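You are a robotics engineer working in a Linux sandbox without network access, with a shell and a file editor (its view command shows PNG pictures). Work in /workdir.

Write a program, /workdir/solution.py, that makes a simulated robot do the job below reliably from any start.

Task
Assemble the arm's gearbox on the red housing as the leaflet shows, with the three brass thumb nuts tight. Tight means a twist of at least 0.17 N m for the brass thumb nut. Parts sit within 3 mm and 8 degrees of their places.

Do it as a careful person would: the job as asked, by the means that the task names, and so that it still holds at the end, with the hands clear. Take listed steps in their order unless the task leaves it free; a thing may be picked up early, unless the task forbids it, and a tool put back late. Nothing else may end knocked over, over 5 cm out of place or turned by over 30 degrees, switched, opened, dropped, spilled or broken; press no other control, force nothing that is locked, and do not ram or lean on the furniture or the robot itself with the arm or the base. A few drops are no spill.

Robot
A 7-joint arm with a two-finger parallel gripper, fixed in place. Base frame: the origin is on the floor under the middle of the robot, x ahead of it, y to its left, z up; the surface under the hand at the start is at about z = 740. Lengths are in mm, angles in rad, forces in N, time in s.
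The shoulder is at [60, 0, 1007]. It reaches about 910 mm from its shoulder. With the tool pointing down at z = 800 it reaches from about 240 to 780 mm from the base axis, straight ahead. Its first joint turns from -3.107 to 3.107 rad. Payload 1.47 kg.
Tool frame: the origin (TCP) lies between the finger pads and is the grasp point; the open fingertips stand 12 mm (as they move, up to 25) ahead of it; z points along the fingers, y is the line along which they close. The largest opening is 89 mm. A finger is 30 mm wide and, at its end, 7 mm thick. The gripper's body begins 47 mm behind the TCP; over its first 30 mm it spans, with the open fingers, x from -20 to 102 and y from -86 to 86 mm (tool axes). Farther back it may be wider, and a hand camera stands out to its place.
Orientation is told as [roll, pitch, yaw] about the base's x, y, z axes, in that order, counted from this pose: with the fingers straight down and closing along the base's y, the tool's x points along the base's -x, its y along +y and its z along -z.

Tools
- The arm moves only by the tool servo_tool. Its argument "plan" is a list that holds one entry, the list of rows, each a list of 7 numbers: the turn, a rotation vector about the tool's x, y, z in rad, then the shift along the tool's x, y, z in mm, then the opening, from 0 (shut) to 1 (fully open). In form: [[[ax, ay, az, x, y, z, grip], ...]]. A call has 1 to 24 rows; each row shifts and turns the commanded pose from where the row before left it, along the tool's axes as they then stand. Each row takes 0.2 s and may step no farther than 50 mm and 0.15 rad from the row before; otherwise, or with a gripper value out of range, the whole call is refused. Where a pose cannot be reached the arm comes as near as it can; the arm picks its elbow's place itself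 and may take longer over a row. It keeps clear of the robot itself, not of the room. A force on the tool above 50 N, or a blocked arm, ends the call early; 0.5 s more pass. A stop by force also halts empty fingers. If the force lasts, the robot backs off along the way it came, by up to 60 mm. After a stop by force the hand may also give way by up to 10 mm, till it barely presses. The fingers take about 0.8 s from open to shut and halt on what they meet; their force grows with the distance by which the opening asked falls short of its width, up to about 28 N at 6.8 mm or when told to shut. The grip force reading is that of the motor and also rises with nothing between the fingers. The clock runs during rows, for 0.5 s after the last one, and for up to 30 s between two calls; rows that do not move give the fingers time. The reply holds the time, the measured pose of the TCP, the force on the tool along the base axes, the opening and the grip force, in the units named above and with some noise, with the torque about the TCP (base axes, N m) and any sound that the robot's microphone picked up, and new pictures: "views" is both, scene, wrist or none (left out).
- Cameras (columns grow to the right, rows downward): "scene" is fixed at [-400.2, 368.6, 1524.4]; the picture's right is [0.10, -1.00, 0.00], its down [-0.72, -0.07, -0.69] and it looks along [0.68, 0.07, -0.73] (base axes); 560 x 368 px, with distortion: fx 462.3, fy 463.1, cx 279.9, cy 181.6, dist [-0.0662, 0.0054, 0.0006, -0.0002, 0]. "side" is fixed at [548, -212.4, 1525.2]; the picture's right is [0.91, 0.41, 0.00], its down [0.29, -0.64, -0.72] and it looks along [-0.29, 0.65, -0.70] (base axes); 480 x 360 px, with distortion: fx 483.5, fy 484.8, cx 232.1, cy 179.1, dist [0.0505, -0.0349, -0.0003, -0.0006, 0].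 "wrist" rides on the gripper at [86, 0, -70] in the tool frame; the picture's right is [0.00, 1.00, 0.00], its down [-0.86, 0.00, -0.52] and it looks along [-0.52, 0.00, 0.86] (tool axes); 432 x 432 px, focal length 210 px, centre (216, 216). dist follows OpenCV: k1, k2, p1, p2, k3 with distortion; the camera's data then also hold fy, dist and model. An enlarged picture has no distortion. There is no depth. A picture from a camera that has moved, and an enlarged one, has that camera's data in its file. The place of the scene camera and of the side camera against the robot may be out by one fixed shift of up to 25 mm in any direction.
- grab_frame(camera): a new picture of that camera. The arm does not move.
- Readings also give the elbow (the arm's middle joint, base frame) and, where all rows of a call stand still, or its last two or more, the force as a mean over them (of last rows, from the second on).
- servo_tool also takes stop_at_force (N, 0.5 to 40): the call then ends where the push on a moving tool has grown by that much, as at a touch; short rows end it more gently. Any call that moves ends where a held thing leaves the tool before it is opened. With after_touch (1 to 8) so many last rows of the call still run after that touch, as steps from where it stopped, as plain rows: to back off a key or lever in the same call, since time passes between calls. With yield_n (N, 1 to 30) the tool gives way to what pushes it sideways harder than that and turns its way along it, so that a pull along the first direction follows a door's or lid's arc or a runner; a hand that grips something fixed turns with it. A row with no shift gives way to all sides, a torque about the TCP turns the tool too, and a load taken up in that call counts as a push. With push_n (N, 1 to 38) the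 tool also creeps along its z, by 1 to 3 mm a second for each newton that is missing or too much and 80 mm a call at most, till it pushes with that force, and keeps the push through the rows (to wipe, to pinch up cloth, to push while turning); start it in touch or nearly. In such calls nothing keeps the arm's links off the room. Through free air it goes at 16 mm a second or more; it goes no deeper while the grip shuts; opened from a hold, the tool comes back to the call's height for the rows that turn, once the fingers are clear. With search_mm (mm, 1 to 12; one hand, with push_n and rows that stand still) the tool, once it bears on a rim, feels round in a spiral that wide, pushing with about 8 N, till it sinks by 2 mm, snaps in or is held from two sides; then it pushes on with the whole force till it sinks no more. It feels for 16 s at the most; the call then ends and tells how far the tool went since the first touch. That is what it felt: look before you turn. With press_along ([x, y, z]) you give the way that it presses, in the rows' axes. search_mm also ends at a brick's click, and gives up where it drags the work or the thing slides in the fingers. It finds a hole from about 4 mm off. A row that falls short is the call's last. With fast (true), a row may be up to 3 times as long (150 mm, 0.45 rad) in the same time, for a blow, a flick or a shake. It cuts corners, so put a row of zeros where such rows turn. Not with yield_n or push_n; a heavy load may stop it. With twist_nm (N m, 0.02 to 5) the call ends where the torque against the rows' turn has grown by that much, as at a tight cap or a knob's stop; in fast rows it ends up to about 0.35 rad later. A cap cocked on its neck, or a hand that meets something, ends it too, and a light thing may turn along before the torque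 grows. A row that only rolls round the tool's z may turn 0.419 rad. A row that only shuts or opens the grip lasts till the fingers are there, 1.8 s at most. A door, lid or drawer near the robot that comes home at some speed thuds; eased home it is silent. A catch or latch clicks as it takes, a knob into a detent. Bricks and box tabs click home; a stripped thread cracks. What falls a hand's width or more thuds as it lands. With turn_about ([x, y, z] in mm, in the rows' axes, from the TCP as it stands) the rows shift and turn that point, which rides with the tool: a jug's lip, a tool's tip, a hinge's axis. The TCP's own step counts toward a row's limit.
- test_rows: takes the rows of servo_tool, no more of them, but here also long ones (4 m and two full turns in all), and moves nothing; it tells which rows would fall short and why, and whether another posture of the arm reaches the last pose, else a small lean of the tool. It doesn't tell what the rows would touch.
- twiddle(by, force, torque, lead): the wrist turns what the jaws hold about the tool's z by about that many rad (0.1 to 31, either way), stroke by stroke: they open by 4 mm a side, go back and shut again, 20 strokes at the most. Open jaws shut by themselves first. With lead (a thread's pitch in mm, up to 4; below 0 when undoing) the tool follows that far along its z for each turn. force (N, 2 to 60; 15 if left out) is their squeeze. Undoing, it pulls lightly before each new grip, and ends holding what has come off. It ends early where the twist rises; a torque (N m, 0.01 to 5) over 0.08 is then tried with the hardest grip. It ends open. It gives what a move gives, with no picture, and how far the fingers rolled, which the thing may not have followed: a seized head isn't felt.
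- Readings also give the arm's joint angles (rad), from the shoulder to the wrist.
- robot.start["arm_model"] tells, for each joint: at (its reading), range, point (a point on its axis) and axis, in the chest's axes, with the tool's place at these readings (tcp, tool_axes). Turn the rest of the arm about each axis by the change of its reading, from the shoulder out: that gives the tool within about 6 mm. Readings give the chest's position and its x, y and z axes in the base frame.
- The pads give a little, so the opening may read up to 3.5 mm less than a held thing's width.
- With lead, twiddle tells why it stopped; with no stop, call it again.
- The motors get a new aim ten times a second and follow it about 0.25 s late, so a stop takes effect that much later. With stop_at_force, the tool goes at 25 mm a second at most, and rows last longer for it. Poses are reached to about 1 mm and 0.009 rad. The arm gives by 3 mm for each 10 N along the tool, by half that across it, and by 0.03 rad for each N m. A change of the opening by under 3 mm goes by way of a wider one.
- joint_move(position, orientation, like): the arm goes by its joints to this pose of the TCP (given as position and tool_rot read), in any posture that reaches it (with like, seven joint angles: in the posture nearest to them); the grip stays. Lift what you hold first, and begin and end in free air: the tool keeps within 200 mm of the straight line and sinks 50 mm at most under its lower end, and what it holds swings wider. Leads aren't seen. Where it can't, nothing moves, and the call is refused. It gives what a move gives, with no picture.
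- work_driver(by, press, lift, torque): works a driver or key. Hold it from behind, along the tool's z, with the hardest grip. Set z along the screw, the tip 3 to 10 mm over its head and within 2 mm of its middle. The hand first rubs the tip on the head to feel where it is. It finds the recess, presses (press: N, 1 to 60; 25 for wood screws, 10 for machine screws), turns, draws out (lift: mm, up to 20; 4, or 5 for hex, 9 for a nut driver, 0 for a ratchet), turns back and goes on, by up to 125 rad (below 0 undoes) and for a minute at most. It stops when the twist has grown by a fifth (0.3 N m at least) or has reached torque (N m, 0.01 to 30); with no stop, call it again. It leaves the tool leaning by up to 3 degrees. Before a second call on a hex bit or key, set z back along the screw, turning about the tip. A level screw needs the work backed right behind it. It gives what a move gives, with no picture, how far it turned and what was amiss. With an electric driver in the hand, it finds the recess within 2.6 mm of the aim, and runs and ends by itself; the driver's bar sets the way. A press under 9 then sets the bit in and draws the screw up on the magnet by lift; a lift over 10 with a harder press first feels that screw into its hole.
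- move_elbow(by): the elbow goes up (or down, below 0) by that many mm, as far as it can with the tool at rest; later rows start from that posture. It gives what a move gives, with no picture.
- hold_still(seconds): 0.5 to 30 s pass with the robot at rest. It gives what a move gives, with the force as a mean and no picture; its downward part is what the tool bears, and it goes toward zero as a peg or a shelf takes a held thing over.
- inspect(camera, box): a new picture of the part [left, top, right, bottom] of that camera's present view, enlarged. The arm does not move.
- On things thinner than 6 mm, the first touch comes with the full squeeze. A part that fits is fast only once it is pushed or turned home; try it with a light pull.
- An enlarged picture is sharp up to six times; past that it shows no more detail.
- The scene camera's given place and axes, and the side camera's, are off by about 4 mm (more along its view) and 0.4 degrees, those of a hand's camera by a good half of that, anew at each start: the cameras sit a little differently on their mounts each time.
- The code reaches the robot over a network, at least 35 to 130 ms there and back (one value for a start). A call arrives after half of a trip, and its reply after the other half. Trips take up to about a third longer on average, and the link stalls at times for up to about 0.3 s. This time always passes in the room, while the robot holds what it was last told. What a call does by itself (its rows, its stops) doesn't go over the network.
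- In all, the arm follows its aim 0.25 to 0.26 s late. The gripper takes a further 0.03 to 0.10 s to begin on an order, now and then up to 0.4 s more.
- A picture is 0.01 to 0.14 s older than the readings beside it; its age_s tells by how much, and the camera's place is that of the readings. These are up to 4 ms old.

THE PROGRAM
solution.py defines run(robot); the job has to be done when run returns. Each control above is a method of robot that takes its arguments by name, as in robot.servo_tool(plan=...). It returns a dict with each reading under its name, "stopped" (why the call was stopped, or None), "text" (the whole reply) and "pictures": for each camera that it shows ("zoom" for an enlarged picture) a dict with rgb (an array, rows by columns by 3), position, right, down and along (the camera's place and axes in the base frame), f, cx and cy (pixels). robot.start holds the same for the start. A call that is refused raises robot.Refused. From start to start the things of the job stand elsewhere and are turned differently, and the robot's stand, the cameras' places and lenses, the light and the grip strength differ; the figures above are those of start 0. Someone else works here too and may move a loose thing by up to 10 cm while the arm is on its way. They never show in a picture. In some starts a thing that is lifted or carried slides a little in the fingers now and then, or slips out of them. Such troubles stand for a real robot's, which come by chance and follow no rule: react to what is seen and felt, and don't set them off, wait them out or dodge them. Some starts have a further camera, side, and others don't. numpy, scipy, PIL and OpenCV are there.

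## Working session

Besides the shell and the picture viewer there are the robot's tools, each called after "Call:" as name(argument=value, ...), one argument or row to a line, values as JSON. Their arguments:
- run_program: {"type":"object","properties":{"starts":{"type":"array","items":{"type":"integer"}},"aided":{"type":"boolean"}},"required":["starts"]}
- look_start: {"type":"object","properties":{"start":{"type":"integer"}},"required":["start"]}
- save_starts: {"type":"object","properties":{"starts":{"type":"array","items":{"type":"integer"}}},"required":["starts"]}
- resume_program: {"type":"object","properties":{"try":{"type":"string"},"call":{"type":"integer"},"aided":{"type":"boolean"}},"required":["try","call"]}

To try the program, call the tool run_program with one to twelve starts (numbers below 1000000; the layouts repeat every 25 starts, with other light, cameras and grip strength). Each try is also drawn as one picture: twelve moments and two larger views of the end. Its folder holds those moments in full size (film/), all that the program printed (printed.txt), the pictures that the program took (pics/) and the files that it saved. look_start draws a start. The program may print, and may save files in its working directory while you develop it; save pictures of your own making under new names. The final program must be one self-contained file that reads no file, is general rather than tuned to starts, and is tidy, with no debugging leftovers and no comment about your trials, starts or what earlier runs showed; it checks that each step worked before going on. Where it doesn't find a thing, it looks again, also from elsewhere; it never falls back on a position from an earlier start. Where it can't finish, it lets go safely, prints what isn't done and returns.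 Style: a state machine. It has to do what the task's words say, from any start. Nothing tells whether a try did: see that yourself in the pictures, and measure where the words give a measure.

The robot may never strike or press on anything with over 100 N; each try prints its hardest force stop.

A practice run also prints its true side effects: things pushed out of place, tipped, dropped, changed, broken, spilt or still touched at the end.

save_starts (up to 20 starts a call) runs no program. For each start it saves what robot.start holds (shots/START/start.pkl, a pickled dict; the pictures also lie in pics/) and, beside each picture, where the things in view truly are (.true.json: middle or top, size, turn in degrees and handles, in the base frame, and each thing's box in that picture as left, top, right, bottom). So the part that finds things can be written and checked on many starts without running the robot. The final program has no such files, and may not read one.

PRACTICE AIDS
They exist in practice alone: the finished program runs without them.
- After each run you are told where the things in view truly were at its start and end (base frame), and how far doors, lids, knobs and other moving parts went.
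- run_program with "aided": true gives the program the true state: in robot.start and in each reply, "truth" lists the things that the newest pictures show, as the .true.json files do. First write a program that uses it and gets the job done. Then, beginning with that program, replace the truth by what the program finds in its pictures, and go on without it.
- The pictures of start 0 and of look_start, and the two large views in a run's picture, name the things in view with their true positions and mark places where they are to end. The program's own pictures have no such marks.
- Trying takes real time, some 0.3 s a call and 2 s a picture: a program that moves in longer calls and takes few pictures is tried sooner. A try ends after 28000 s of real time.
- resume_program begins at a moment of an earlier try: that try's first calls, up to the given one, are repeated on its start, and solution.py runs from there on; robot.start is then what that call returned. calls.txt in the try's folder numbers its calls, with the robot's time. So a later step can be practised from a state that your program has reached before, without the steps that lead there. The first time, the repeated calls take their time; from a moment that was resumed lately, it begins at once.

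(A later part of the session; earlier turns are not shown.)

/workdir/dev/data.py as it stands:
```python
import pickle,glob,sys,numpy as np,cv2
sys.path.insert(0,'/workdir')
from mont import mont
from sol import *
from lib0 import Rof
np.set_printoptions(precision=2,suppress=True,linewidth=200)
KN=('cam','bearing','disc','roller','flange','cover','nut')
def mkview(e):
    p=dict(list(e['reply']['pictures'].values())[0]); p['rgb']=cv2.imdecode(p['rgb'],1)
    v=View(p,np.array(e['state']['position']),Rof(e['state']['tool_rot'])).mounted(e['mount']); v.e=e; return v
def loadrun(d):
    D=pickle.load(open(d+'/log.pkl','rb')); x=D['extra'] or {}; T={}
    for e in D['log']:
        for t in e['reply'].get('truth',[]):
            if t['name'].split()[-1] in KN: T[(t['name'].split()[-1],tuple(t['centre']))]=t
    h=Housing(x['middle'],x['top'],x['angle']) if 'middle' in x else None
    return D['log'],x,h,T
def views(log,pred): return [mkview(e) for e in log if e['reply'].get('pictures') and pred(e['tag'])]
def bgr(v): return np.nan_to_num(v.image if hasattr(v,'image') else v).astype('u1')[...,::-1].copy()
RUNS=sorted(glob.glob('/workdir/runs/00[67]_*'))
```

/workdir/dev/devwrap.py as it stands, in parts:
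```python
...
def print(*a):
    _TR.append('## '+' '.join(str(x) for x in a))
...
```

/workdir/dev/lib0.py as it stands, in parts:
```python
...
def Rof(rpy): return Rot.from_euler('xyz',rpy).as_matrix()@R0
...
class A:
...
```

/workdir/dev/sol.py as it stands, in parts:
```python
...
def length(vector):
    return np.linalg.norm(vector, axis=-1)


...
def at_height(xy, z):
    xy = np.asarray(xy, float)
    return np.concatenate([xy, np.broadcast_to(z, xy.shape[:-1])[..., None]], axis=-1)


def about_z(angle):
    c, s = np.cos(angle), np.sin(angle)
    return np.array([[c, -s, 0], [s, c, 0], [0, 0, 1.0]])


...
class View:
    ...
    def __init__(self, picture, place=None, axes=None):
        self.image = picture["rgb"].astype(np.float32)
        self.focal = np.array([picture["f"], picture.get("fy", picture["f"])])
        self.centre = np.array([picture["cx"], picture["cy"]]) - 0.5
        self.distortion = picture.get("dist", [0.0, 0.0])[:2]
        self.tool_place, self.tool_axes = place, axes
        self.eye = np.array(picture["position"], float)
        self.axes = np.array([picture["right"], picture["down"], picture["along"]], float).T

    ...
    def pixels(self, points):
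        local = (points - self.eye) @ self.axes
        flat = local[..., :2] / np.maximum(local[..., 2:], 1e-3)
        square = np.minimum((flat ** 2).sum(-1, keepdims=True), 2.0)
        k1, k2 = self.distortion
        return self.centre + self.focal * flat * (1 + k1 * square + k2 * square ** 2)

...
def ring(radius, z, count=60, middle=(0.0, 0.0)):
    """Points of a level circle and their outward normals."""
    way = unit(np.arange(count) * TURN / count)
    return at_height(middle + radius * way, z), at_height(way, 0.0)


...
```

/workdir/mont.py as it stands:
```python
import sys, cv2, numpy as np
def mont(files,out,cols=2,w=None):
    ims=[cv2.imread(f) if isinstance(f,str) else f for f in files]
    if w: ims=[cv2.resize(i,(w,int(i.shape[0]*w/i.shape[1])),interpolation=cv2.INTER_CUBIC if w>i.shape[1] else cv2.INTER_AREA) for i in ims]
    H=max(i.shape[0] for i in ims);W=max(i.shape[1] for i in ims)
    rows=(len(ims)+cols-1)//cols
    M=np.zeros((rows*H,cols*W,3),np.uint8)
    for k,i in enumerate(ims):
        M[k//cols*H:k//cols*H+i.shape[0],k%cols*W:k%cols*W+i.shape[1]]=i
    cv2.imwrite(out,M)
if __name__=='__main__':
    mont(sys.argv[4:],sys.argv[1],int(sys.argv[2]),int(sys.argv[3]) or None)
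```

Call:
run_program(
  starts=[53,58,59,60,61,75],
  aided=true,
)

```text
start 53: the program ran to its end; ended at 1648 s after 820 calls; force stops 0; side effects: none; picture: runs/016_start53/film.png
truly, at the start (base frame, mm): brass cam middle [140.0, 685.0, 746.0], turned 9.0 degrees; ball bearing middle [194.0, 344.0, 746.0], turned 117.0 degrees; lobed disc middle [347.0, 307.0, 749.0], turned -42.0 degrees; roller middle [271.0, 343.0, 750.0], turned -166.0 degrees; roller middle [257.0, 623.0, 750.0], turned -145.0 degrees; roller middle [202.0, 529.0, 750.0], turned 151.0 degrees; roller middle [425.0, 431.0, 750.0], turned 115.0 degrees; roller middle [107.0, 597.0, 750.0], turned -107.0 degrees; roller middle [369.0, 689.0, 750.0], turned -1.0 degrees; roller middle [122.0, 528.0, 750.0], turned 29.0 degrees; output flange middle [452.0, 141.0, 764.0], turned -134.0 degrees; spoked cover middle [519.0, 353.0, 748.0], turned 143.0 degrees; brass thumb nut middle [262.0, 686.0, 747.0], turned 117.0 degrees; brass thumb nut middle [23.0, 626.0, 747.0], turned 40.0 degrees; brass thumb nut middle [173.0, 786.0, 747.0], turned -46.0 degrees; folded club t-shirt middle [-123.0, 743.0, 771.0], turned -44.0 degrees
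truly, at the end (base frame, mm): 
truly, parts that move: teal mailer left inner wall turns from 90 (shut) to 0 (open) degrees: -0 at the start, -0 to -0 on the way, -0 at the end
|carry cam: drop cam:t0.0,z6,d124 |carry bearing: drop bearing:t0.0,z63,d65 |carry bearing: drop bearing:t0.0,z64,d3 |carry roller: drop roller:t0.0,z10,d93 |carry roller: drop roller:t1.6,z8,d90 roller:t0.0,z10,d135 |carry roller: drop roller:t0.0,z10,d90 |carry roller: drop roller:t0.0,z10,d139 |carry roller: drop roller:t0.0,z10,d136 |carry roller: drop roller:t1.6,z8,d110 roller:t0.0,z10,d142 |carry roller: drop roller:t1.5,z8,d95 roller:t1.5,z8,d132 roller:t0.0,z10,d153 |carry roller: drop roller:t1.6,z9,d116 roller:t0.0,z10,d142 |carry roller: drop roller:t0.0,z76,d28 |carry cover: drop cover:t0.0,z8,d138

start 58: the program ran to its end; ended at 561 s after 250 calls; force stops 0; side effects: none; picture: runs/016_start58/film.png
truly, at the start (base frame, mm): brass cam middle [587.0, 100.0, 746.0], turned -62.0 degrees; ball bearing middle [464.0, 320.0, 746.0], turned 5.0 degrees; lobed disc middle [320.0, 32.0, 749.0], turned -54.0 degrees; roller middle [374.0, 232.0, 750.0], turned 90.0 degrees; roller middle [400.0, 156.0, 750.0], turned 54.0 degrees; roller middle [438.0, 383.0, 750.0], turned -68.0 degrees; roller middle [607.0, 61.0, 750.0], turned -101.0 degrees; roller middle [589.0, 154.0, 750.0], turned -6.0 degrees; roller middle [558.0, 293.0, 750.0], turned -110.0 degrees; roller middle [321.0, 199.0, 750.0], turned 154.0 degrees; output flange middle [311.0, -208.0, 764.0], turned 146.0 degrees; spoked cover middle [486.0, -174.0, 748.0], turned 170.0 degrees; brass thumb nut middle [353.0, 132.0, 747.0], turned -154.0 degrees; brass thumb nut middle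 [556.0, 438.0, 747.0], turned -176.0 degrees; brass thumb nut middle [473.0, 246.0, 747.0], turned -101.0 degrees; teal mailer left inner wall middle [389.0, -286.0, 741.0], turned to -0.0 degrees (shut 90.0, open 0.0)
truly, at the end (base frame, mm): brass cam middle [478.0, 97.0, 804.0], turned -87.0 degrees; ball bearing middle [479.0, 97.0, 804.0], turned -36.0 degrees; lobed disc middle [479.0, 97.0, 807.0], turned -30.0 degrees; roller middle [374.0, 232.0, 750.0], turned 90.0 degrees; roller middle [484.0, 34.0, 748.0], turned 117.0 degrees; roller middle [438.0, 383.0, 750.0], turned -68.0 degrees; roller middle [607.0, 61.0, 750.0], turned -101.0 degrees; roller middle [589.0, 154.0, 750.0], turned -6.0 degrees; roller middle [558.0, 293.0, 750.0], turned -110.0 degrees; roller middle [321.0, 199.0, 750.0], turned 154.0 degrees; output flange middle [311.0, -208.0, 764.0], turned 146.0 degrees; spoked cover middle [486.0, -174.0, 748.0], turned 170.0 degrees; brass thumb nut middle [353.0, 132.0, 747.0], turned -154.0 degrees; brass thumb nut middle [556.0, 438.0, 747.0], turned -176.0 degrees; brass thumb nut middle [473.0, 246.0, 747.0], turned -101.0 degrees; teal mailer left inner wall middle [389.0, -286.0, 741.0], turned to -0.0 degrees (shut 90.0, open 0.0)
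truly, parts that move: teal mailer left inner wall turns from 90 (shut) to 0 (open) degrees: -0 at the start, -0 to -0 on the way, -0 at the end
## Not done, as the hand cannot get at the roller: roller, roller, roller, roller, roller,
|locate bearing: moved w bearing:t0.0,z6,d280 |carry bearing: drop bearing:t0.1,z63,d29 |carry roller: drop roller:t0.0,z76,d32 |carry roller: drop roller:t1.5,z8,d66

start 59: the program ran to its end; ended at 939 s after 453 calls; force stops 0; side effects: none; picture: runs/016_start59/film.png
truly, at the start (base frame, mm): brass cam middle [297.0, 501.0, 746.0], turned -157.0 degrees; ball bearing middle [231.0, 690.0, 746.0], turned 157.0 degrees; lobed disc middle [468.0, 292.0, 749.0], turned 146.0 degrees; roller middle [142.0, 479.0, 750.0], turned -123.0 degrees; roller middle [233.0, 535.0, 750.0], turned -150.0 degrees; roller middle [485.0, 603.0, 750.0], turned -158.0 degrees; roller middle [398.0, 341.0, 750.0], turned -46.0 degrees; roller middle [324.0, 423.0, 750.0], turned -179.0 degrees; roller middle [88.0, 561.0, 750.0], turned -170.0 degrees; roller middle [344.0, 325.0, 750.0], turned -12.0 degrees; output flange middle [508.0, 167.0, 764.0], turned 41.0 degrees; spoked cover middle [547.0, 427.0, 748.0], turned -110.0 degrees; brass thumb nut middle [395.0, 652.0, 747.0], turned -72.0 degrees; brass thumb nut middle [313.0, 788.0, 747.0], turned -98.0 degrees; brass thumb nut middle [415.0, 596.0, 747.0], turned 80.0 degrees
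truly, at the end (base frame, mm): brass cam middle [411.0, 478.0, 804.0], turned -43.0 degrees; ball bearing middle [410.0, 477.0, 804.0], turned 152.0 degrees; lobed disc middle [411.0, 477.0, 807.0], turned 73.0 degrees; roller middle [370.0, 455.0, 808.0], turned -143.0 degrees; roller middle [433.0, 518.0, 808.0], turned -162.0 degrees; roller middle [454.0, 485.0, 808.0], turned 158.0 degrees; roller middle [441.0, 447.0, 808.0], turned 23.0 degrees; roller middle [394.0, 523.0, 808.0], turned -26.0 degrees; roller middle [412.0, 445.0, 814.0], turned 134.0 degrees; roller middle [366.0, 495.0, 808.0], turned -46.0 degrees; output flange middle [508.0, 167.0, 764.0], turned 41.0 degrees; spoked cover middle [547.0, 427.0, 748.0], turned -110.0 degrees; brass thumb nut middle [395.0, 652.0, 747.0], turned -72.0 degrees; brass thumb nut middle [313.0, 788.0, 747.0], turned -98.0 degrees; brass thumb nut middle [415.0, 596.0, 747.0], turned 80.0 degrees; teal mailer left inner wall middle [619.0, 143.0, 741.0], turned to -0.0 degrees (shut 90.0, open 0.0)
truly, parts that move: teal mailer left inner wall turns from 90 (shut) to 0 (open) degrees: -0 at the start, -0 to -0 on the way, -0 at the end
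## Not done, as the hand cannot get at the roller: roller, flange, cover, nut, nut, nut
|carry cam: drop cam:t0.0,z65,d34 |grip cam: the fingers met somethin cam:t0.0,z64,d34 |locate cam: moved was cam:t0.0,z6,d187 |carry roller: drop roller:t0.0,z75,d30 |carry roller: drop roller:t1.6,z8,d199 roller:t0.0,z10,d227 |locate roller: moved wa roller:t1.5,z9,d251 roller:t0.0,z10,d166 |carry roller: drop roller:t1.5,z74,d35

start 60: the program ran to its end; ended at 304 s after 141 calls; force stops 0; side effects: none; picture: runs/016_start60/film.png
truly, at the start (base frame, mm): brass cam middle [265.0, 201.0, 746.0], turned -57.0 degrees; ball bearing middle [584.0, 136.0, 746.0], turned 57.0 degrees; lobed disc middle [405.0, 240.0, 749.0], turned -168.0 degrees; roller middle [525.0, 306.0, 750.0], turned 59.0 degrees; roller middle [319.0, 287.0, 750.0], turned 122.0 degrees; roller middle [577.0, 376.0, 750.0], turned -7.0 degrees; roller middle [448.0, 484.0, 750.0], turned 106.0 degrees; roller middle [595.0, 329.0, 750.0], turned -145.0 degrees; roller middle [463.0, 322.0, 750.0], turned -77.0 degrees; roller middle [348.0, 108.0, 750.0], turned -35.0 degrees; output flange middle [420.0, -30.0, 764.0], turned 3.0 degrees; spoked cover middle [543.0, -176.0, 748.0], turned 35.0 degrees; brass thumb nut middle [365.0, 422.0, 747.0], turned -138.0 degrees; brass thumb nut middle [291.0, 371.0, 747.0], turned -77.0 degrees; brass thumb nut middle [340.0, 348.0, 747.0], turned 35.0 degrees
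truly, at the end (base frame, mm): brass cam middle [478.0, 147.0, 804.0], turned -90.0 degrees; ball bearing middle [477.0, 148.0, 804.0], turned -81.0 degrees; lobed disc middle [446.0, 205.0, 816.0], turned -109.0 degrees; roller middle [525.0, 306.0, 750.0], turned 59.0 degrees; roller middle [319.0, 287.0, 750.0], turned 122.0 degrees; roller middle [577.0, 376.0, 750.0], turned -7.0 degrees; roller middle [448.0, 484.0, 750.0], turned 106.0 degrees; roller middle [595.0, 329.0, 750.0], turned -145.0 degrees; roller middle [463.0, 322.0, 750.0], turned -77.0 degrees; roller middle [348.0, 108.0, 750.0], turned -35.0 degrees; output flange middle [420.0, -30.0, 764.0], turned 3.0 degrees; spoked cover middle [543.0, -176.0, 748.0], turned 35.0 degrees; brass thumb nut middle [365.0, 422.0, 747.0], turned -138.0 degrees; brass thumb nut middle [291.0, 371.0, 747.0], turned -77.0 degrees; brass thumb nut middle [340.0, 348.0, 747.0], turned 35.0 degrees; teal mailer left inner wall middle [389.0, -236.0, 741.0], turned to -0.0 degrees (shut 90.0, open 0.0)
truly, parts that move: teal mailer left inner wall turns from 90 (shut) to 0 (open) degrees: -0 at the start, -0 to -0 on the way, -0 at the end
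## Not done, as the disc was not found: disc, roller, roller, roller, roller, roller, roll
|carry disc: drop

start 61: the program ran to its end; ended at 1283 s after 662 calls; force stops 0; side effects: none; picture: runs/016_start61/film.png
truly, at the start (base frame, mm): brass cam middle [496.0, 190.0, 746.0], turned 97.0 degrees; ball bearing middle [542.0, 107.0, 746.0], turned -87.0 degrees; lobed disc middle [309.0, -79.0, 749.0], turned -77.0 degrees; roller middle [464.0, 135.0, 750.0], turned 100.0 degrees; roller middle [321.0, 147.0, 750.0], turned 30.0 degrees; roller middle [539.0, 151.0, 750.0], turned -69.0 degrees; roller middle [368.0, 128.0, 750.0], turned -44.0 degrees; roller middle [307.0, 235.0, 750.0], turned -146.0 degrees; roller middle [230.0, 255.0, 750.0], turned 13.0 degrees; roller middle [488.0, 272.0, 750.0], turned 78.0 degrees; output flange middle [289.0, -269.0, 764.0], turned -30.0 degrees; spoked cover middle [473.0, -126.0, 748.0], turned -110.0 degrees; brass thumb nut middle [450.0, 181.0, 747.0], turned -41.0 degrees; brass thumb nut middle [351.0, 18.0, 747.0], turned -46.0 degrees; brass thumb nut middle [574.0, 248.0, 747.0], turned -54.0 degrees
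truly, at the end (base frame, mm): brass cam middle [428.0, 47.0, 804.0], turned -94.0 degrees; ball bearing middle [428.0, 48.0, 804.0], turned -147.0 degrees; lobed disc middle [429.0, 48.0, 807.0], turned -150.0 degrees; roller middle [448.0, 92.0, 808.0], turned 53.0 degrees; roller middle [473.0, 61.0, 808.0], turned -133.0 degrees; roller middle [464.0, 22.0, 808.0], turned -178.0 degrees; roller middle [408.0, 92.0, 808.0], turned 121.0 degrees; roller middle [392.0, 22.0, 808.0], turned 106.0 degrees; roller middle [383.0, 60.0, 808.0], turned 98.0 degrees; output flange middle [429.0, 50.0, 824.0], turned 29.0 degrees; spoked cover middle [436.0, 50.0, 829.0], turned -90.0 degrees; brass thumb nut middle [489.0, 50.0, 839.0], turned 42.0 degrees; brass thumb nut middle [397.0, 103.0, 839.0], turned 130.0 degrees; brass thumb nut middle [398.0, -3.0, 839.0], turned -112.0 degrees; leaflet middle [749.0, 84.0, 873.0], turned -88.0 degrees; teal mailer left inner wall middle [339.0, -336.0, 741.0], turned to -0.0 degrees (shut 90.0, open 0.0)
truly, parts that move: teal mailer left inner wall turns from 90 (shut) to 0 (open) degrees: -0 at the start, -0 to -0 on the way, -0 at the end
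|carry bearing: drop bearing:t0.0,z6,d108 |carry bearing: drop bearing:t0.0,z6,d100 |carry bearing: drop bearing:t0.0,z6,d94 |carry bearing: drop bearing:t0.0,z6,d87 |carry disc: drop disc:t0.0,z9,d130 |carry roller: drop roller:t0.0,z10,d92 |carry roller: drop roller:t0.0,z10,d120 |carry roller: drop roller:t1.5,z9,d107 roller:t0.0,z10,d149 |carry roller: drop roller:t1.5,z8,d144 roller:t0.0,z10,d155 |carry nut: drop nut:t0.0,z7,d102 |carry nut: drop nut:t0.8,z91,d34 nut:t0.0,z7,d139

start 75: the program ran to its end; ended at 410 s after 195 calls; force stops 0; side effects: none; picture: runs/016_start75/film.png
truly, at the start (base frame, mm): brass cam middle [407.0, 456.0, 746.0], turned 179.0 degrees; ball bearing middle [218.0, 809.0, 746.0], turned -153.0 degrees; lobed disc middle [201.0, 387.0, 749.0], turned -58.0 degrees; roller middle [285.0, 325.0, 750.0], turned 87.0 degrees; roller middle [110.0, 562.0, 750.0], turned -140.0 degrees; roller middle [2.0, 534.0, 750.0], turned 69.0 degrees; roller middle [107.0, 491.0, 750.0], turned 129.0 degrees; roller middle [96.0, 388.0, 750.0], turned 36.0 degrees; roller middle [196.0, 662.0, 750.0], turned -154.0 degrees; roller middle [26.0, 596.0, 750.0], turned -93.0 degrees; output flange middle [337.0, 199.0, 764.0], turned -99.0 degrees; spoked cover middle [561.0, 309.0, 748.0], turned 66.0 degrees; brass thumb nut middle [287.0, 572.0, 747.0], turned 126.0 degrees; brass thumb nut middle [128.0, 652.0, 747.0], turned -21.0 degrees; brass thumb nut middle [188.0, 595.0, 747.0], turned 5.0 degrees; teal mailer left inner wall middle [477.0, 143.0, 741.0], turned to -0.0 degrees (shut 90.0, open 0.0)
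truly, at the end (base frame, mm): brass cam middle [270.0, 478.0, 804.0], turned -46.0 degrees; ball bearing middle [270.0, 478.0, 804.0], turned -78.0 degrees; lobed disc middle [175.0, 350.0, 749.0], turned 15.0 degrees; roller middle [285.0, 325.0, 750.0], turned 87.0 degrees; roller middle [110.0, 562.0, 750.0], turned -140.0 degrees; roller middle [2.0, 534.0, 750.0], turned 69.0 degrees; roller middle [107.0, 491.0, 750.0], turned 129.0 degrees; roller middle [96.0, 388.0, 750.0], turned 36.0 degrees; roller middle [196.0, 662.0, 750.0], turned -154.0 degrees; roller middle [26.0, 596.0, 750.0], turned -93.0 degrees; output flange middle [337.0, 199.0, 764.0], turned -99.0 degrees; spoked cover middle [561.0, 309.0, 748.0], turned 66.0 degrees; brass thumb nut middle [287.0, 572.0, 747.0], turned 126.0 degrees; brass thumb nut middle [128.0, 652.0, 747.0], turned -21.0 degrees; brass thumb nut middle [188.0, 595.0, 747.0], turned 5.0 degrees; folded club t-shirt middle [-194.0, 743.0, 771.0], turned -44.0 degrees
truly, parts that move: teal mailer left inner wall turns from 90 (shut) to 0 (open) degrees: -0 at the start, -0 to -0 on the way, -0 at the end
## Not done, as the disc was not found: disc, roller, roller, roller, roller, roller, roll
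|locate bearing: moved w bearing:t0.0,z6,d88 |carry bearing: drop bearing:t0.0,z6,d118 |carry disc: drop
```

```bash
cd /workdir/dev && for s in 75 60; do grep "^## \(search \[\|exam\|disc\)" ../runs/016_start$s/trace.txt | sed -n '/disc: drop/,$p' | sed 's/np.float32//g; s/array//g' | head -7 | cut -c1-210; done
cat > v12.py <<'E'
from data import *
rows=[]
for s in (75,60):
    log,x,h,T=loadrun('/workdir/runs/016_start%d'%s)
    V=views(log,lambda t:t=='search disc')[:1]+views(log,lambda t:t=='examine disc')[:4]
    print([t for t in V[0].e['reply']['truth'] if 'disc' in t['name']])
    rows.append(np.hstack([cv2.resize(bgr(v),(250,250)) for v in V]+[np.zeros((250,250,3),'u1')]*(5-len(V))))
cv2.imwrite('/workdir/tmp.png',np.vstack(rows))
E
python3 v12.py
```

```text
## disc: drop
## search [219.85 410.21] [('disc', ([173.33, 349.12, 739.79]), 0.52)] [((0.75), ([172.85, 348.21, 748.79]))]
## examine [173.33 349.12 748.79] [174.55 350.14 749.36] [-0.04 -0.04 -1.  ] 0.68
## search [185.47 398.61] [('disc', ([174.48, 348.91, 739.79]), 0.63)] [((0.71), ([174.47, 348.61, 748.79]))]
## search [266.41 338.  ] [('disc', ([174.29, 350.73, 739.79]), 0.51)] [((0.75), ([172.41, 351.  , 748.79]))]
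## search [125.87 480.3 ] [] [((0.6), ([175.87, 349.3 , 748.79]))]
## search [348.1  397.59] [] [((0.27), ([180.1 , 345.59, 748.79])), ((0.27), ([181.1 , 345.59, 748.79])), ((0.27), ([182.1 , 345.59, 748.79])), ((0.27), ([183.1 , 345.59, 748.79]))]
## disc: drop
## search [434.03 201.82] [] [((0.59), ([444.03, 207.82, 821.09]))]
## examine [444.03 207.82 821.09] [446.52 204.93 814.03] [-0.3   0.32  0.9 ] 0.57
## search [376.55 248.63] [] [((0.6), ([446.55, 204.63, 821.09]))]
## search [476.33 265.07] [] [((0.6), ([445.33, 206.07, 821.09]))]
## search [363.   148.42] [] [((0.42), ([441.  , 206.42, 821.09]))]
## search [576.53 251.52] [] []
[{'name': 'lobed disc', 'centre': [175.0, 350.0, 749.0], 'size': [74.0, 81.0, 18.0], 'yaw': 15.0, 'tilt': 180, 'foot_top_z': [740.0, 758.0]}]
[{'name': 'lobed disc', 'centre': [446.0, 205.0, 816.0], 'size': [74.0, 81.0, 18.0], 'yaw': -109.0, 'tilt': 42, 'foot_top_z': [773.0, 860.0]}]
```

View /workdir/tmp.png

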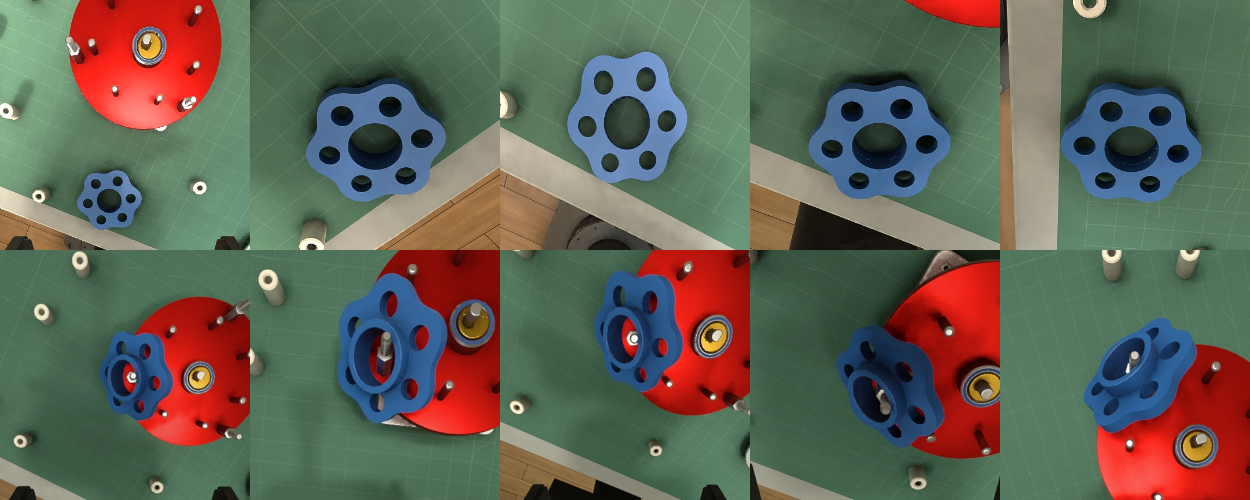

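```bash
cd /workdir/dev; cat > v12.py <<'E'
from data import *
rows=[]
for s in (58,59):
    log,x,h,T=loadrun('/workdir/runs/016_start%d'%s)
    V=views(log,lambda t:t=='examine roller')[-4:]
    rows.append(np.hstack([cv2.resize(bgr(v),(250,250)) for v in V]))
cv2.imwrite('/workdir/tmp.png',np.vstack(rows))
log,x,h,T=loadrun('/workdir/runs/016_start58')
print({t['name']:t for e in log for t in e['reply'].get('truth',[]) if 'hous' in t['name']})
im=cv2.imread(sorted(glob.glob('/workdir/runs/016_start53/film/*'))[-1]); print(im.shape,sorted(glob.glob('/workdir/runs/016_start53/film/*'))[-3:])
E
python3 v12.py; ls ../runs/016_start53; tail -3 ../runs/016_start53/trace.txt | cut -c1-150
```

```text
{}
(400, 640, 3) ['/workdir/runs/016_start53/film/09_1182s.png', '/workdir/runs/016_start53/film/10_1454s.png', '/workdir/runs/016_start53/film/11_1648s.png']
calls.txt
film
film.png
log.pkl
pics
printed.txt
solution.py
trace.txt
==== choose nut
==== park nut
820 1647.5 servo 6  p[354.3, 419.7, 983.5] r[0.002, 0.002, -2.18] F[-0.4, 0.0, -0.1] T[-0.02, 0.02, 0.03] w31.7/0.1 j3=0.309 j7=0.033 
```

View /workdir/tmp.png

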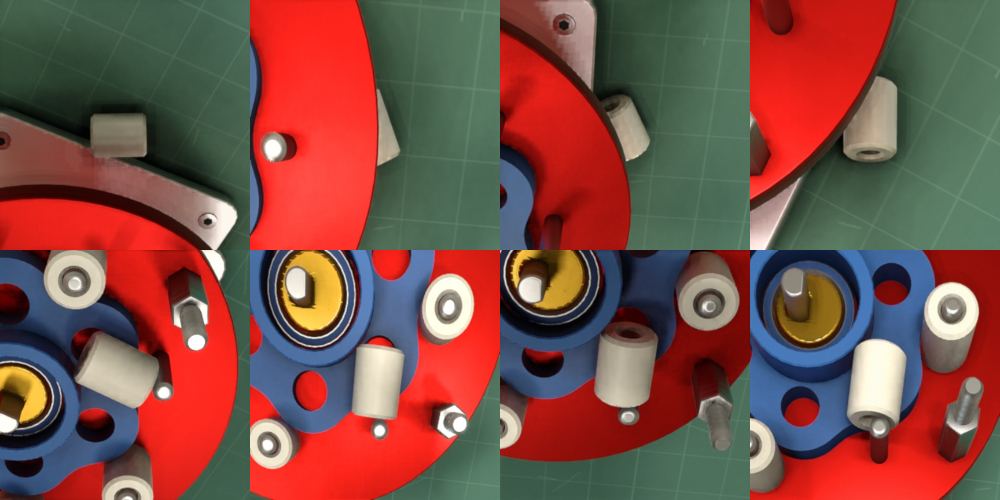

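```bash
cd /workdir/dev && cat > v12.py <<'E'
from data import *
best=[]
for d in sorted(glob.glob('/workdir/runs/01[26]_*')):
    log,x,h,T=loadrun(d)
    for e in log:
        if e['reply'].get('pictures') and e['tag'].startswith('examine'):
            v=mkview(e); c=at_height(h.middle,h.table+20); px=v.pixels(c)
            if (px>-20).all() and (px<v.image.shape[0]+20).all():
                r=v.eye-c; best.append((r[2]/length(r[:2]),v,h))
best.sort(key=lambda b:b[0]); ims=[]
for s,v,h in best[:2]:
    im=bgr(v); print(s)
    sq=np.array([[a,b] for a in np.arange(-55,56,5) for b in (-55,55)]); sq=np.r_[sq,sq[:,::-1]]@about_z(h.angle)[:2,:2].T+h.middle
    for pts,col in ((ring(70,h.top,90,h.middle)[0],(255,255,0)),(ring(70,h.top-8,90,h.middle)[0],(0,255,255)),(at_height(sq,h.table+6),(0,255,0)),(ring(30,h.table+6,40,h.middle)[0],(255,0,255))):
        for q in v.pixels(pts): cv2.circle(im,tuple(int(round(u)) for u in np.clip(q,-999,999)),1,col,-1)
    ims.append(im)
ims.append(cv2.resize(cv2.imread('/workdir/runs/016_start53/film/11_1648s.png'),(691,432)))
cv2.imwrite('/workdir/tmp.png',np.hstack(ims))
E
python3 v12.py
```

```text
1.1385077517164857
1.578903465434865
```

View /workdir/tmp.png

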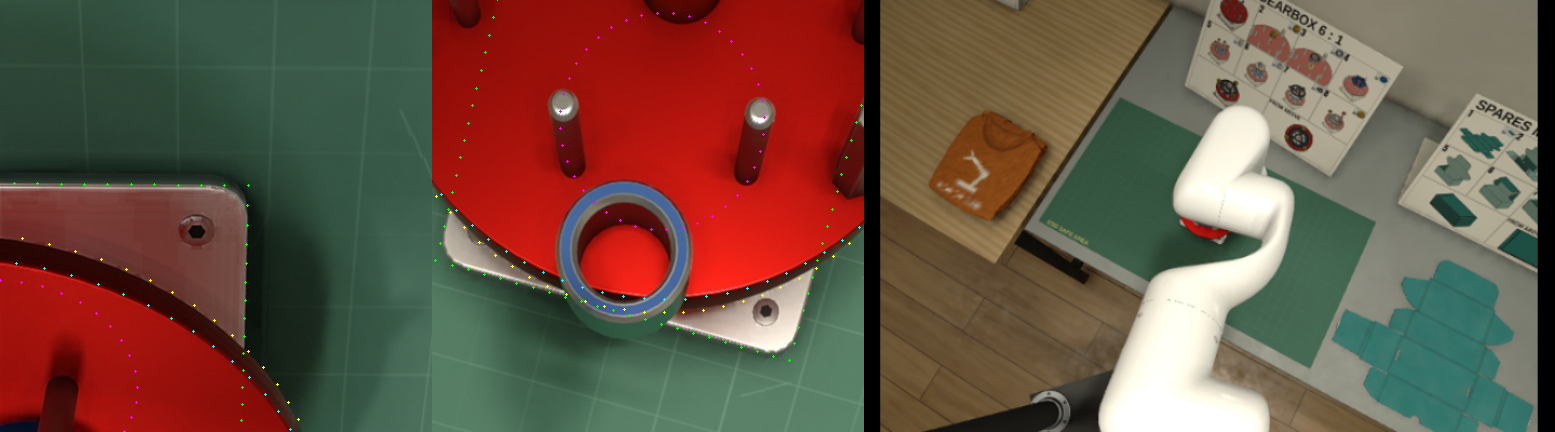

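```bash
cd /workdir/dev && f=../runs/016_start59/trace.txt; n=$(grep -n "met something" $f | head -1 | cut -d: -f1); sed -n "$((n-6)),$((n))p" $f | cut -c1-260; sed -n "$n,\$p" $f | grep -m3 -A7 "^## \(grasp\|rest\)" | grep -v "^==\|^--" | head -19 | cut -c1-190; python3 - <<'E'
from data import *
log,x,h,T=loadrun('/workdir/runs/016_start59')
last={}
for e in log:
    for t in e['reply'].get('truth',[]):
        if 'cam' in t['name'] and last.get('cam')!=t['centre']: last['cam']=t['centre']; print(e['n'],e['tag'],t['centre'],t['tilt'])
idx=[i for i,e in enumerate(log) if e['tag']=='recover roller']
for i in idx:
    if log[i-1]['tag'].startswith('locate'):
        for e in log[i-16:i+6]:
            print(e['n'],e['tag'],e['state']['position'],[(t['centre'],t['tilt']) for t in e['reply'].get('truth',[]) if 'roller' in t['name'] and length(np.array(t['centre'][:2])-log[i-1]['state']['position'][:2])<130 and t['centre'][2]<760][:2] or '')
E
```

```text
==== grip cam
## grasp Grasp(pose=Pose(place=array([436.65, 463.36, 824.51]), heading=np.float64(0.28523285987410163), lean=0.0), width=20, opening=33, rest_lean=np.float64(0.010358933809692106))
67 127.5 servo 1  p[358.7, 367.0, 880.9] r[0.002, 0.451, -2.25] F[-0.5, 0.6, 0.1] T[0.02, 0.01, 0.03] w32.8/0.1 j3=0.147 j7=-0.026 mean force: [-0.12, 0.17, -0.18]
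68 129.9 servo 9  p[434.9, 463.8, 882.1] r[-0.004, -0.002, -2.855] F[0.4, -0.7, 0.3] T[-0.01, 0.0, 0.02] w32.8/0.1 j3=0.145 j7=0.651 
69 131.3 servo 4  p[436.3, 462.2, 855.5] r[-0.004, 0.0, -2.855] F[0.5, -0.8, 0.2] T[0.01, -0.07, -0.01] w32.8/0.1 j3=0.099 j7=0.635 
70 133.2 servo 10 {'stop_at_force': 8} p[436.3, 463.3, 844.6] r[0.004, -0.003, -2.854] F[-0.7, -1.0, 0.9] T[-0.02, 0.0, -0.03] w32.8/0.1 j3=0.098 j7=0.642 stopped in row 7: the force on the tool changed by as much as was asked; the commanded pose now lies on t
## cam: the fingers met something on the way down
## grasp Grasp(pose=Pose(place=array([439.16, 461.05, 825.36]), heading=np.float64(1.4853352248125495), lean=0.0), width=20, opening=33, rest_lean=np.float64(0.01998978647893268))
84 166.1 servo 1  p[358.0, 365.8, 882.5] r[-0.002, 0.452, -2.259] F[0.2, -0.5, -0.2] T[-0.01, 0.03, 0.0] w33.1/0.1 j3=0.271 j7=-0.052 mean force: [0.4, -0.09, -0.18]
85 168.5 servo 9  p[437.6, 460.9, 884.0] r[-0.002, 0.004, -1.66] F[0.3, -0.1, 0.0] T[0.03, 0.01, 0.02] w33.1/0.0 j3=0.201 j7=-0.531 
86 169.8 servo 4  p[439.4, 460.9, 855.5] r[-0.002, 0.004, -1.66] F[0.9, 0.4, 0.3] T[0.0, -0.02, 0.0] w33.1/0.0 j3=0.197 j7=-0.525 
87 172.4 servo 10 {'stop_at_force': 8} p[438.4, 461.3, 824.8] r[-0.001, -0.002, -1.655] F[0.9, -0.2, -0.4] T[0.03, -0.05, 0.01] w33.1/0.0 j3=0.192 j7=-0.52 
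88 173.5 servo 1  p[438.9, 461.5, 824.9] r[-0.001, 0.0, -1.655] F[-0.3, 0.1, 0.1] T[0.02, -0.02, 0.01] w19.8/27.9 j3=0.192 j7=-0.52 mean force: [0.04, 0.16, 0.13]
89 175.1 servo 5  p[439.2, 460.8, 850.8] r[0.0, 0.0, -1.655] F[-0.4, 0.1, -0.9] T[0.0, 0.0, -0.01] w19.8/27.5 j3=0.199 j7=-0.525 
## rest Pose(place=array([272.91, 455.7 , 766.73]), heading=np.float64(1.1337242054562304), lean=np.float64(0.01998978647893268))
90 179.6 servo 18  p[272.4, 453.5, 782.2] r[-0.002, 0.0, -2.009] F[-0.8, -1.1, -1.1] T[0.01, 0.01, 0.0] w19.8/28.0 j3=0.218 j7=0.098 
91 182.6 servo 12 {'stop_at_force': 4} p[272.0, 456.2, 767.0] r[0.0, 0.019, -2.009] F[0.6, -0.4, 0.5] T[0.03, 0.04, -0.02] w19.8/27.4 j3=0.208 j7=0.115 stopped in row 12: the force on the to
92 183.7 servo 1  p[272.0, 456.2, 767.0] r[0.0, 0.019, -2.009] F[-0.6, 0.2, -0.7] T[0.01, 0.0, 0.03] w34.0/0.1 j3=0.208 j7=0.115 mean force: [0.1, 0.15, 0.09]
93 185.3 servo 5  p[273.4, 455.9, 793.4] r[0.0, 0.019, -2.009] F[0.5, 0.2, -0.5] T[0.0, 0.01, 0.01] w34.0/0.0 j3=0.225 j7=0.096 
94 186.6 servo 1  p[273.4, 456.0, 793.2] r[0.0, 0.019, -2.009] F[-0.8, 0.1, -1.1] T[0.01, 0.01, 0.0] w36.0/0.1 j3=0.225 j7=0.096 mean force: [0.25, -0.2, -0.21]
## grasp Grasp(pose=Pose(place=array([273.26, 458.78, 767.93]), heading=np.float64(1.0356638443000543), lean=0.0), width=20, opening=36, rest_lean=None)
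97 191.0 servo 5  p[272.3, 459.6, 884.3] r[0.002, 0.0, -2.101] F[0.8, -0.4, 0.3] T[0.0, 0.01, -0.01] w36.0/0.0 j3=0.279 j7=0.155 
98 192.6 servo 5  p[275.0, 459.8, 797.7] r[0.002, 0.0, -2.101] F[-0.6, 0.9, 0.5] T[0.01, -0.02, -0.03] w36.0/0.0 j3=0.255 j7=0.201 
99 inspect {'camera': 'wrist', 'box': [178, 194, 250, 266]} grip cam
## hover cam [1.5  0.85 0.  ] 0.36046511627906974
100 193.5 servo 1  p[275.0, 459.8, 798.0] r[0.002, 0.002, -2.101] F[-0.4, 0.2, 0.5] T[-0.02, 0.0, 0.02] w36.0/0.1 j3=0.255 j7=0.201 mean force: [0.53, 0.41, 0.17]
1 find_housing  [297.0, 501.0, 746.0] 0
49 grip cam [297.0, 500.0, 746.0] 0
50 grip cam [296.0, 501.0, 774.0] 0
51 carry cam [354.0, 488.0, 849.0] 0
52 carry cam [440.0, 464.0, 804.0] 180
88 grip cam [439.0, 464.0, 804.0] 180
89 grip cam [439.0, 464.0, 830.0] 180
90 set_down cam [273.0, 456.0, 761.0] 180
91 set_down cam [273.0, 459.0, 746.0] 180
98 grip cam [254.0, 375.0, 746.0] 180
123 grip cam [253.0, 375.0, 773.0] 180
124 carry cam [328.0, 422.0, 793.0] 180
125 carry cam [411.0, 475.0, 832.0] 180
127 insert cam [411.0, 478.0, 804.0] 180
128 release cam [411.0, 477.0, 804.0] 180
163 insert disc [411.0, 478.0, 804.0] 180
307 grip roller [210.5, 585.8, 805.0] [([142.0, 479.0, 750.0], 0), ([173.0, 394.0, 748.0], 89)]
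308 grip roller [210.5, 585.8, 805.0] [([142.0, 479.0, 750.0], 0), ([173.0, 394.0, 748.0], 89)]
309 grip roller [211.3, 586.9, 774.2] [([142.0, 479.0, 750.0], 0), ([173.0, 394.0, 748.0], 89)]
310 grip roller [211.2, 585.9, 774.2] [([142.0, 479.0, 750.0], 0), ([173.0, 394.0, 748.0], 89)]
311 grip roller [211.5, 586.2, 799.8] [([142.0, 479.0, 750.0], 0), ([173.0, 394.0, 748.0], 89)]
312 carry roller [385.2, 533.1, 858.4] [([142.0, 479.0, 750.0], 0), ([173.0, 394.0, 748.0], 89)]
313 carry roller [435.4, 520.2, 860.7] [([142.0, 479.0, 750.0], 0), ([173.0, 394.0, 748.0], 89)]
314 check_hold roller [435.4, 520.2, 860.7] [([142.0, 479.0, 750.0], 0), ([173.0, 394.0, 748.0], 89)]
315 insert roller [434.4, 519.3, 852.5] [([142.0, 479.0, 750.0], 0), ([173.0, 394.0, 748.0], 89)]
316 insert roller [433.5, 518.2, 831.9] [([142.0, 479.0, 750.0], 0), ([173.0, 394.0, 748.0], 89)]
317 release roller [433.5, 518.3, 831.7] [([142.0, 479.0, 750.0], 0), ([173.0, 394.0, 748.0], 89)]
318 release roller [433.2, 518.2, 887.0] [([142.0, 479.0, 750.0], 0), ([173.0, 394.0, 748.0], 89)]
319 check_height roller [433.2, 518.2, 887.0] [([142.0, 479.0, 750.0], 0), ([173.0, 394.0, 748.0], 89)]
320 locate roller [433.2, 518.3, 886.9] [([142.0, 479.0, 750.0], 0), ([173.0, 394.0, 748.0], 89)]
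321 locate roller [204.8, 452.5, 901.9] [([142.0, 479.0, 750.0], 0), ([173.0, 394.0, 748.0], 89)]
322 locate roller [204.8, 452.5, 901.9] [([142.0, 479.0, 750.0], 0), ([173.0, 394.0, 748.0], 89)]
323 recover roller [205.1, 452.6, 902.0] [([142.0, 479.0, 750.0], 0), ([173.0, 394.0, 748.0], 89)]
324 begin_search roller [205.1, 452.6, 902.0] [([142.0, 479.0, 750.0], 0), ([173.0, 394.0, 748.0], 89)]
325 search roller [214.9, 478.6, 936.5] [([142.0, 479.0, 750.0], 0), ([173.0, 394.0, 748.0], 89)]
326 search roller [214.9, 478.6, 936.5] [([142.0, 479.0, 750.0], 0), ([173.0, 394.0, 748.0], 89)]
327 examine roller [297.0, 404.5, 911.0] [([142.0, 479.0, 750.0], 0), ([173.0, 394.0, 748.0], 89)]
328 examine roller [297.0, 404.5, 911.0] [([142.0, 479.0, 750.0], 0), ([173.0, 394.0, 748.0], 89)]
```

```bash
cd /workdir/dev && cat > sd.py <<'E'
from data import *
for d in sorted(glob.glob('/workdir/runs/%s*'%sys.argv[1])):
    log,x,h,T=loadrun(d)
    for i,e in enumerate(log):
        if e['tag'].startswith('set_down') and not log[i-1]['tag'].startswith('set_down'):
            k=e['tag'].split()[1]; out=[]; j=i-2; p=None
            while j<len(log) and (j<i or log[j]['tag'].startswith(('set_down','begin_search'))):
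                st=log[j]['state']; A=Rof(st['tool_rot']); tip=np.array(st['position'])+A@[0,0,20]
                c=[t for t in log[j]['reply'].get('truth',[]) if k in t['name']]
                if c:
                    t=min(c,key=lambda t:length(np.array(t['centre'])-(tip if p is None or st['finger_force']>5 else p))); p=np.array(t['centre'])
                    out.append(f"{t['tilt']}/{t['centre'][2]-740:.0f}"+(f"{((p-st['position'])@A).round()[[0,2]]}l{np.arcsin(A[2,0]):.2f}" if j==i-2 else ''))
                j+=1
            if abs(np.arcsin(A[2,0]))>0.5 or not out[0].startswith(('0/','1/')): print(d[-2:],k,' '.join(out))
E
python3 sd.py 016; cat > v12.py <<'E'
from data import *
ims=[]
for d in sorted(glob.glob('/workdir/runs/016*')):
    log,x,h,T=loadrun(d)
    for k in ('cam','bearing'):
        for v in views(log,lambda t:t=='locate '+k):
            t=[t for t in v.e['reply']['truth'] if k in t['name']]
            if t: ims.append((k,t[0]['tilt']>90,v))
sel=[next((v for kk,f,v in ims if kk==k and f==ff),None) for k in('cam','bearing') for ff in(False,True)]
print([s is not None for s in sel]); cv2.imwrite('/workdir/tmp.png',np.hstack([cv2.resize(bgr(v)[108:-108,108:-108],(200,200)) for v in sel if v]))
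E
python3 v12.py
```

```text
53 roller 89/8[-12.  24.]l-0.15 89/34 89/55 89/35 161/35 161/12 180/10 180/10 180/10 180/10
53 roller 180/10[-6. 20.]l0.00 180/36 180/25 180/10
53 roller 90/8[-6. 24.]l-0.25 90/33 90/56 90/29 12/34 12/11 0/10 0/10 0/10 0/10
53 roller 90/8[-3. 20.]l0.00 90/34 90/23 90/8 90/8 90/8 90/8 90/8
53 roller 90/8[-5. 23.]l-0.25 90/34 90/40 90/28 168/34 168/11 180/10 180/10 180/10 180/10
53 roller 89/8[-2. 24.]l-0.24 89/33 89/55 89/27 166/38 166/12 180/10 180/10 180/10 180/10
[True, True, True, False]Traceback (most recent call last):
  File "/workdir/dev/sd.py", line 14, in <module>
    if abs(np.arcsin(A[2,0]))>0.5 or not out[0].startswith(('0/','1/')): print(d[-2:],k,' '.join(out))
                                         ~~~^^^
IndexError: list index out of range
```

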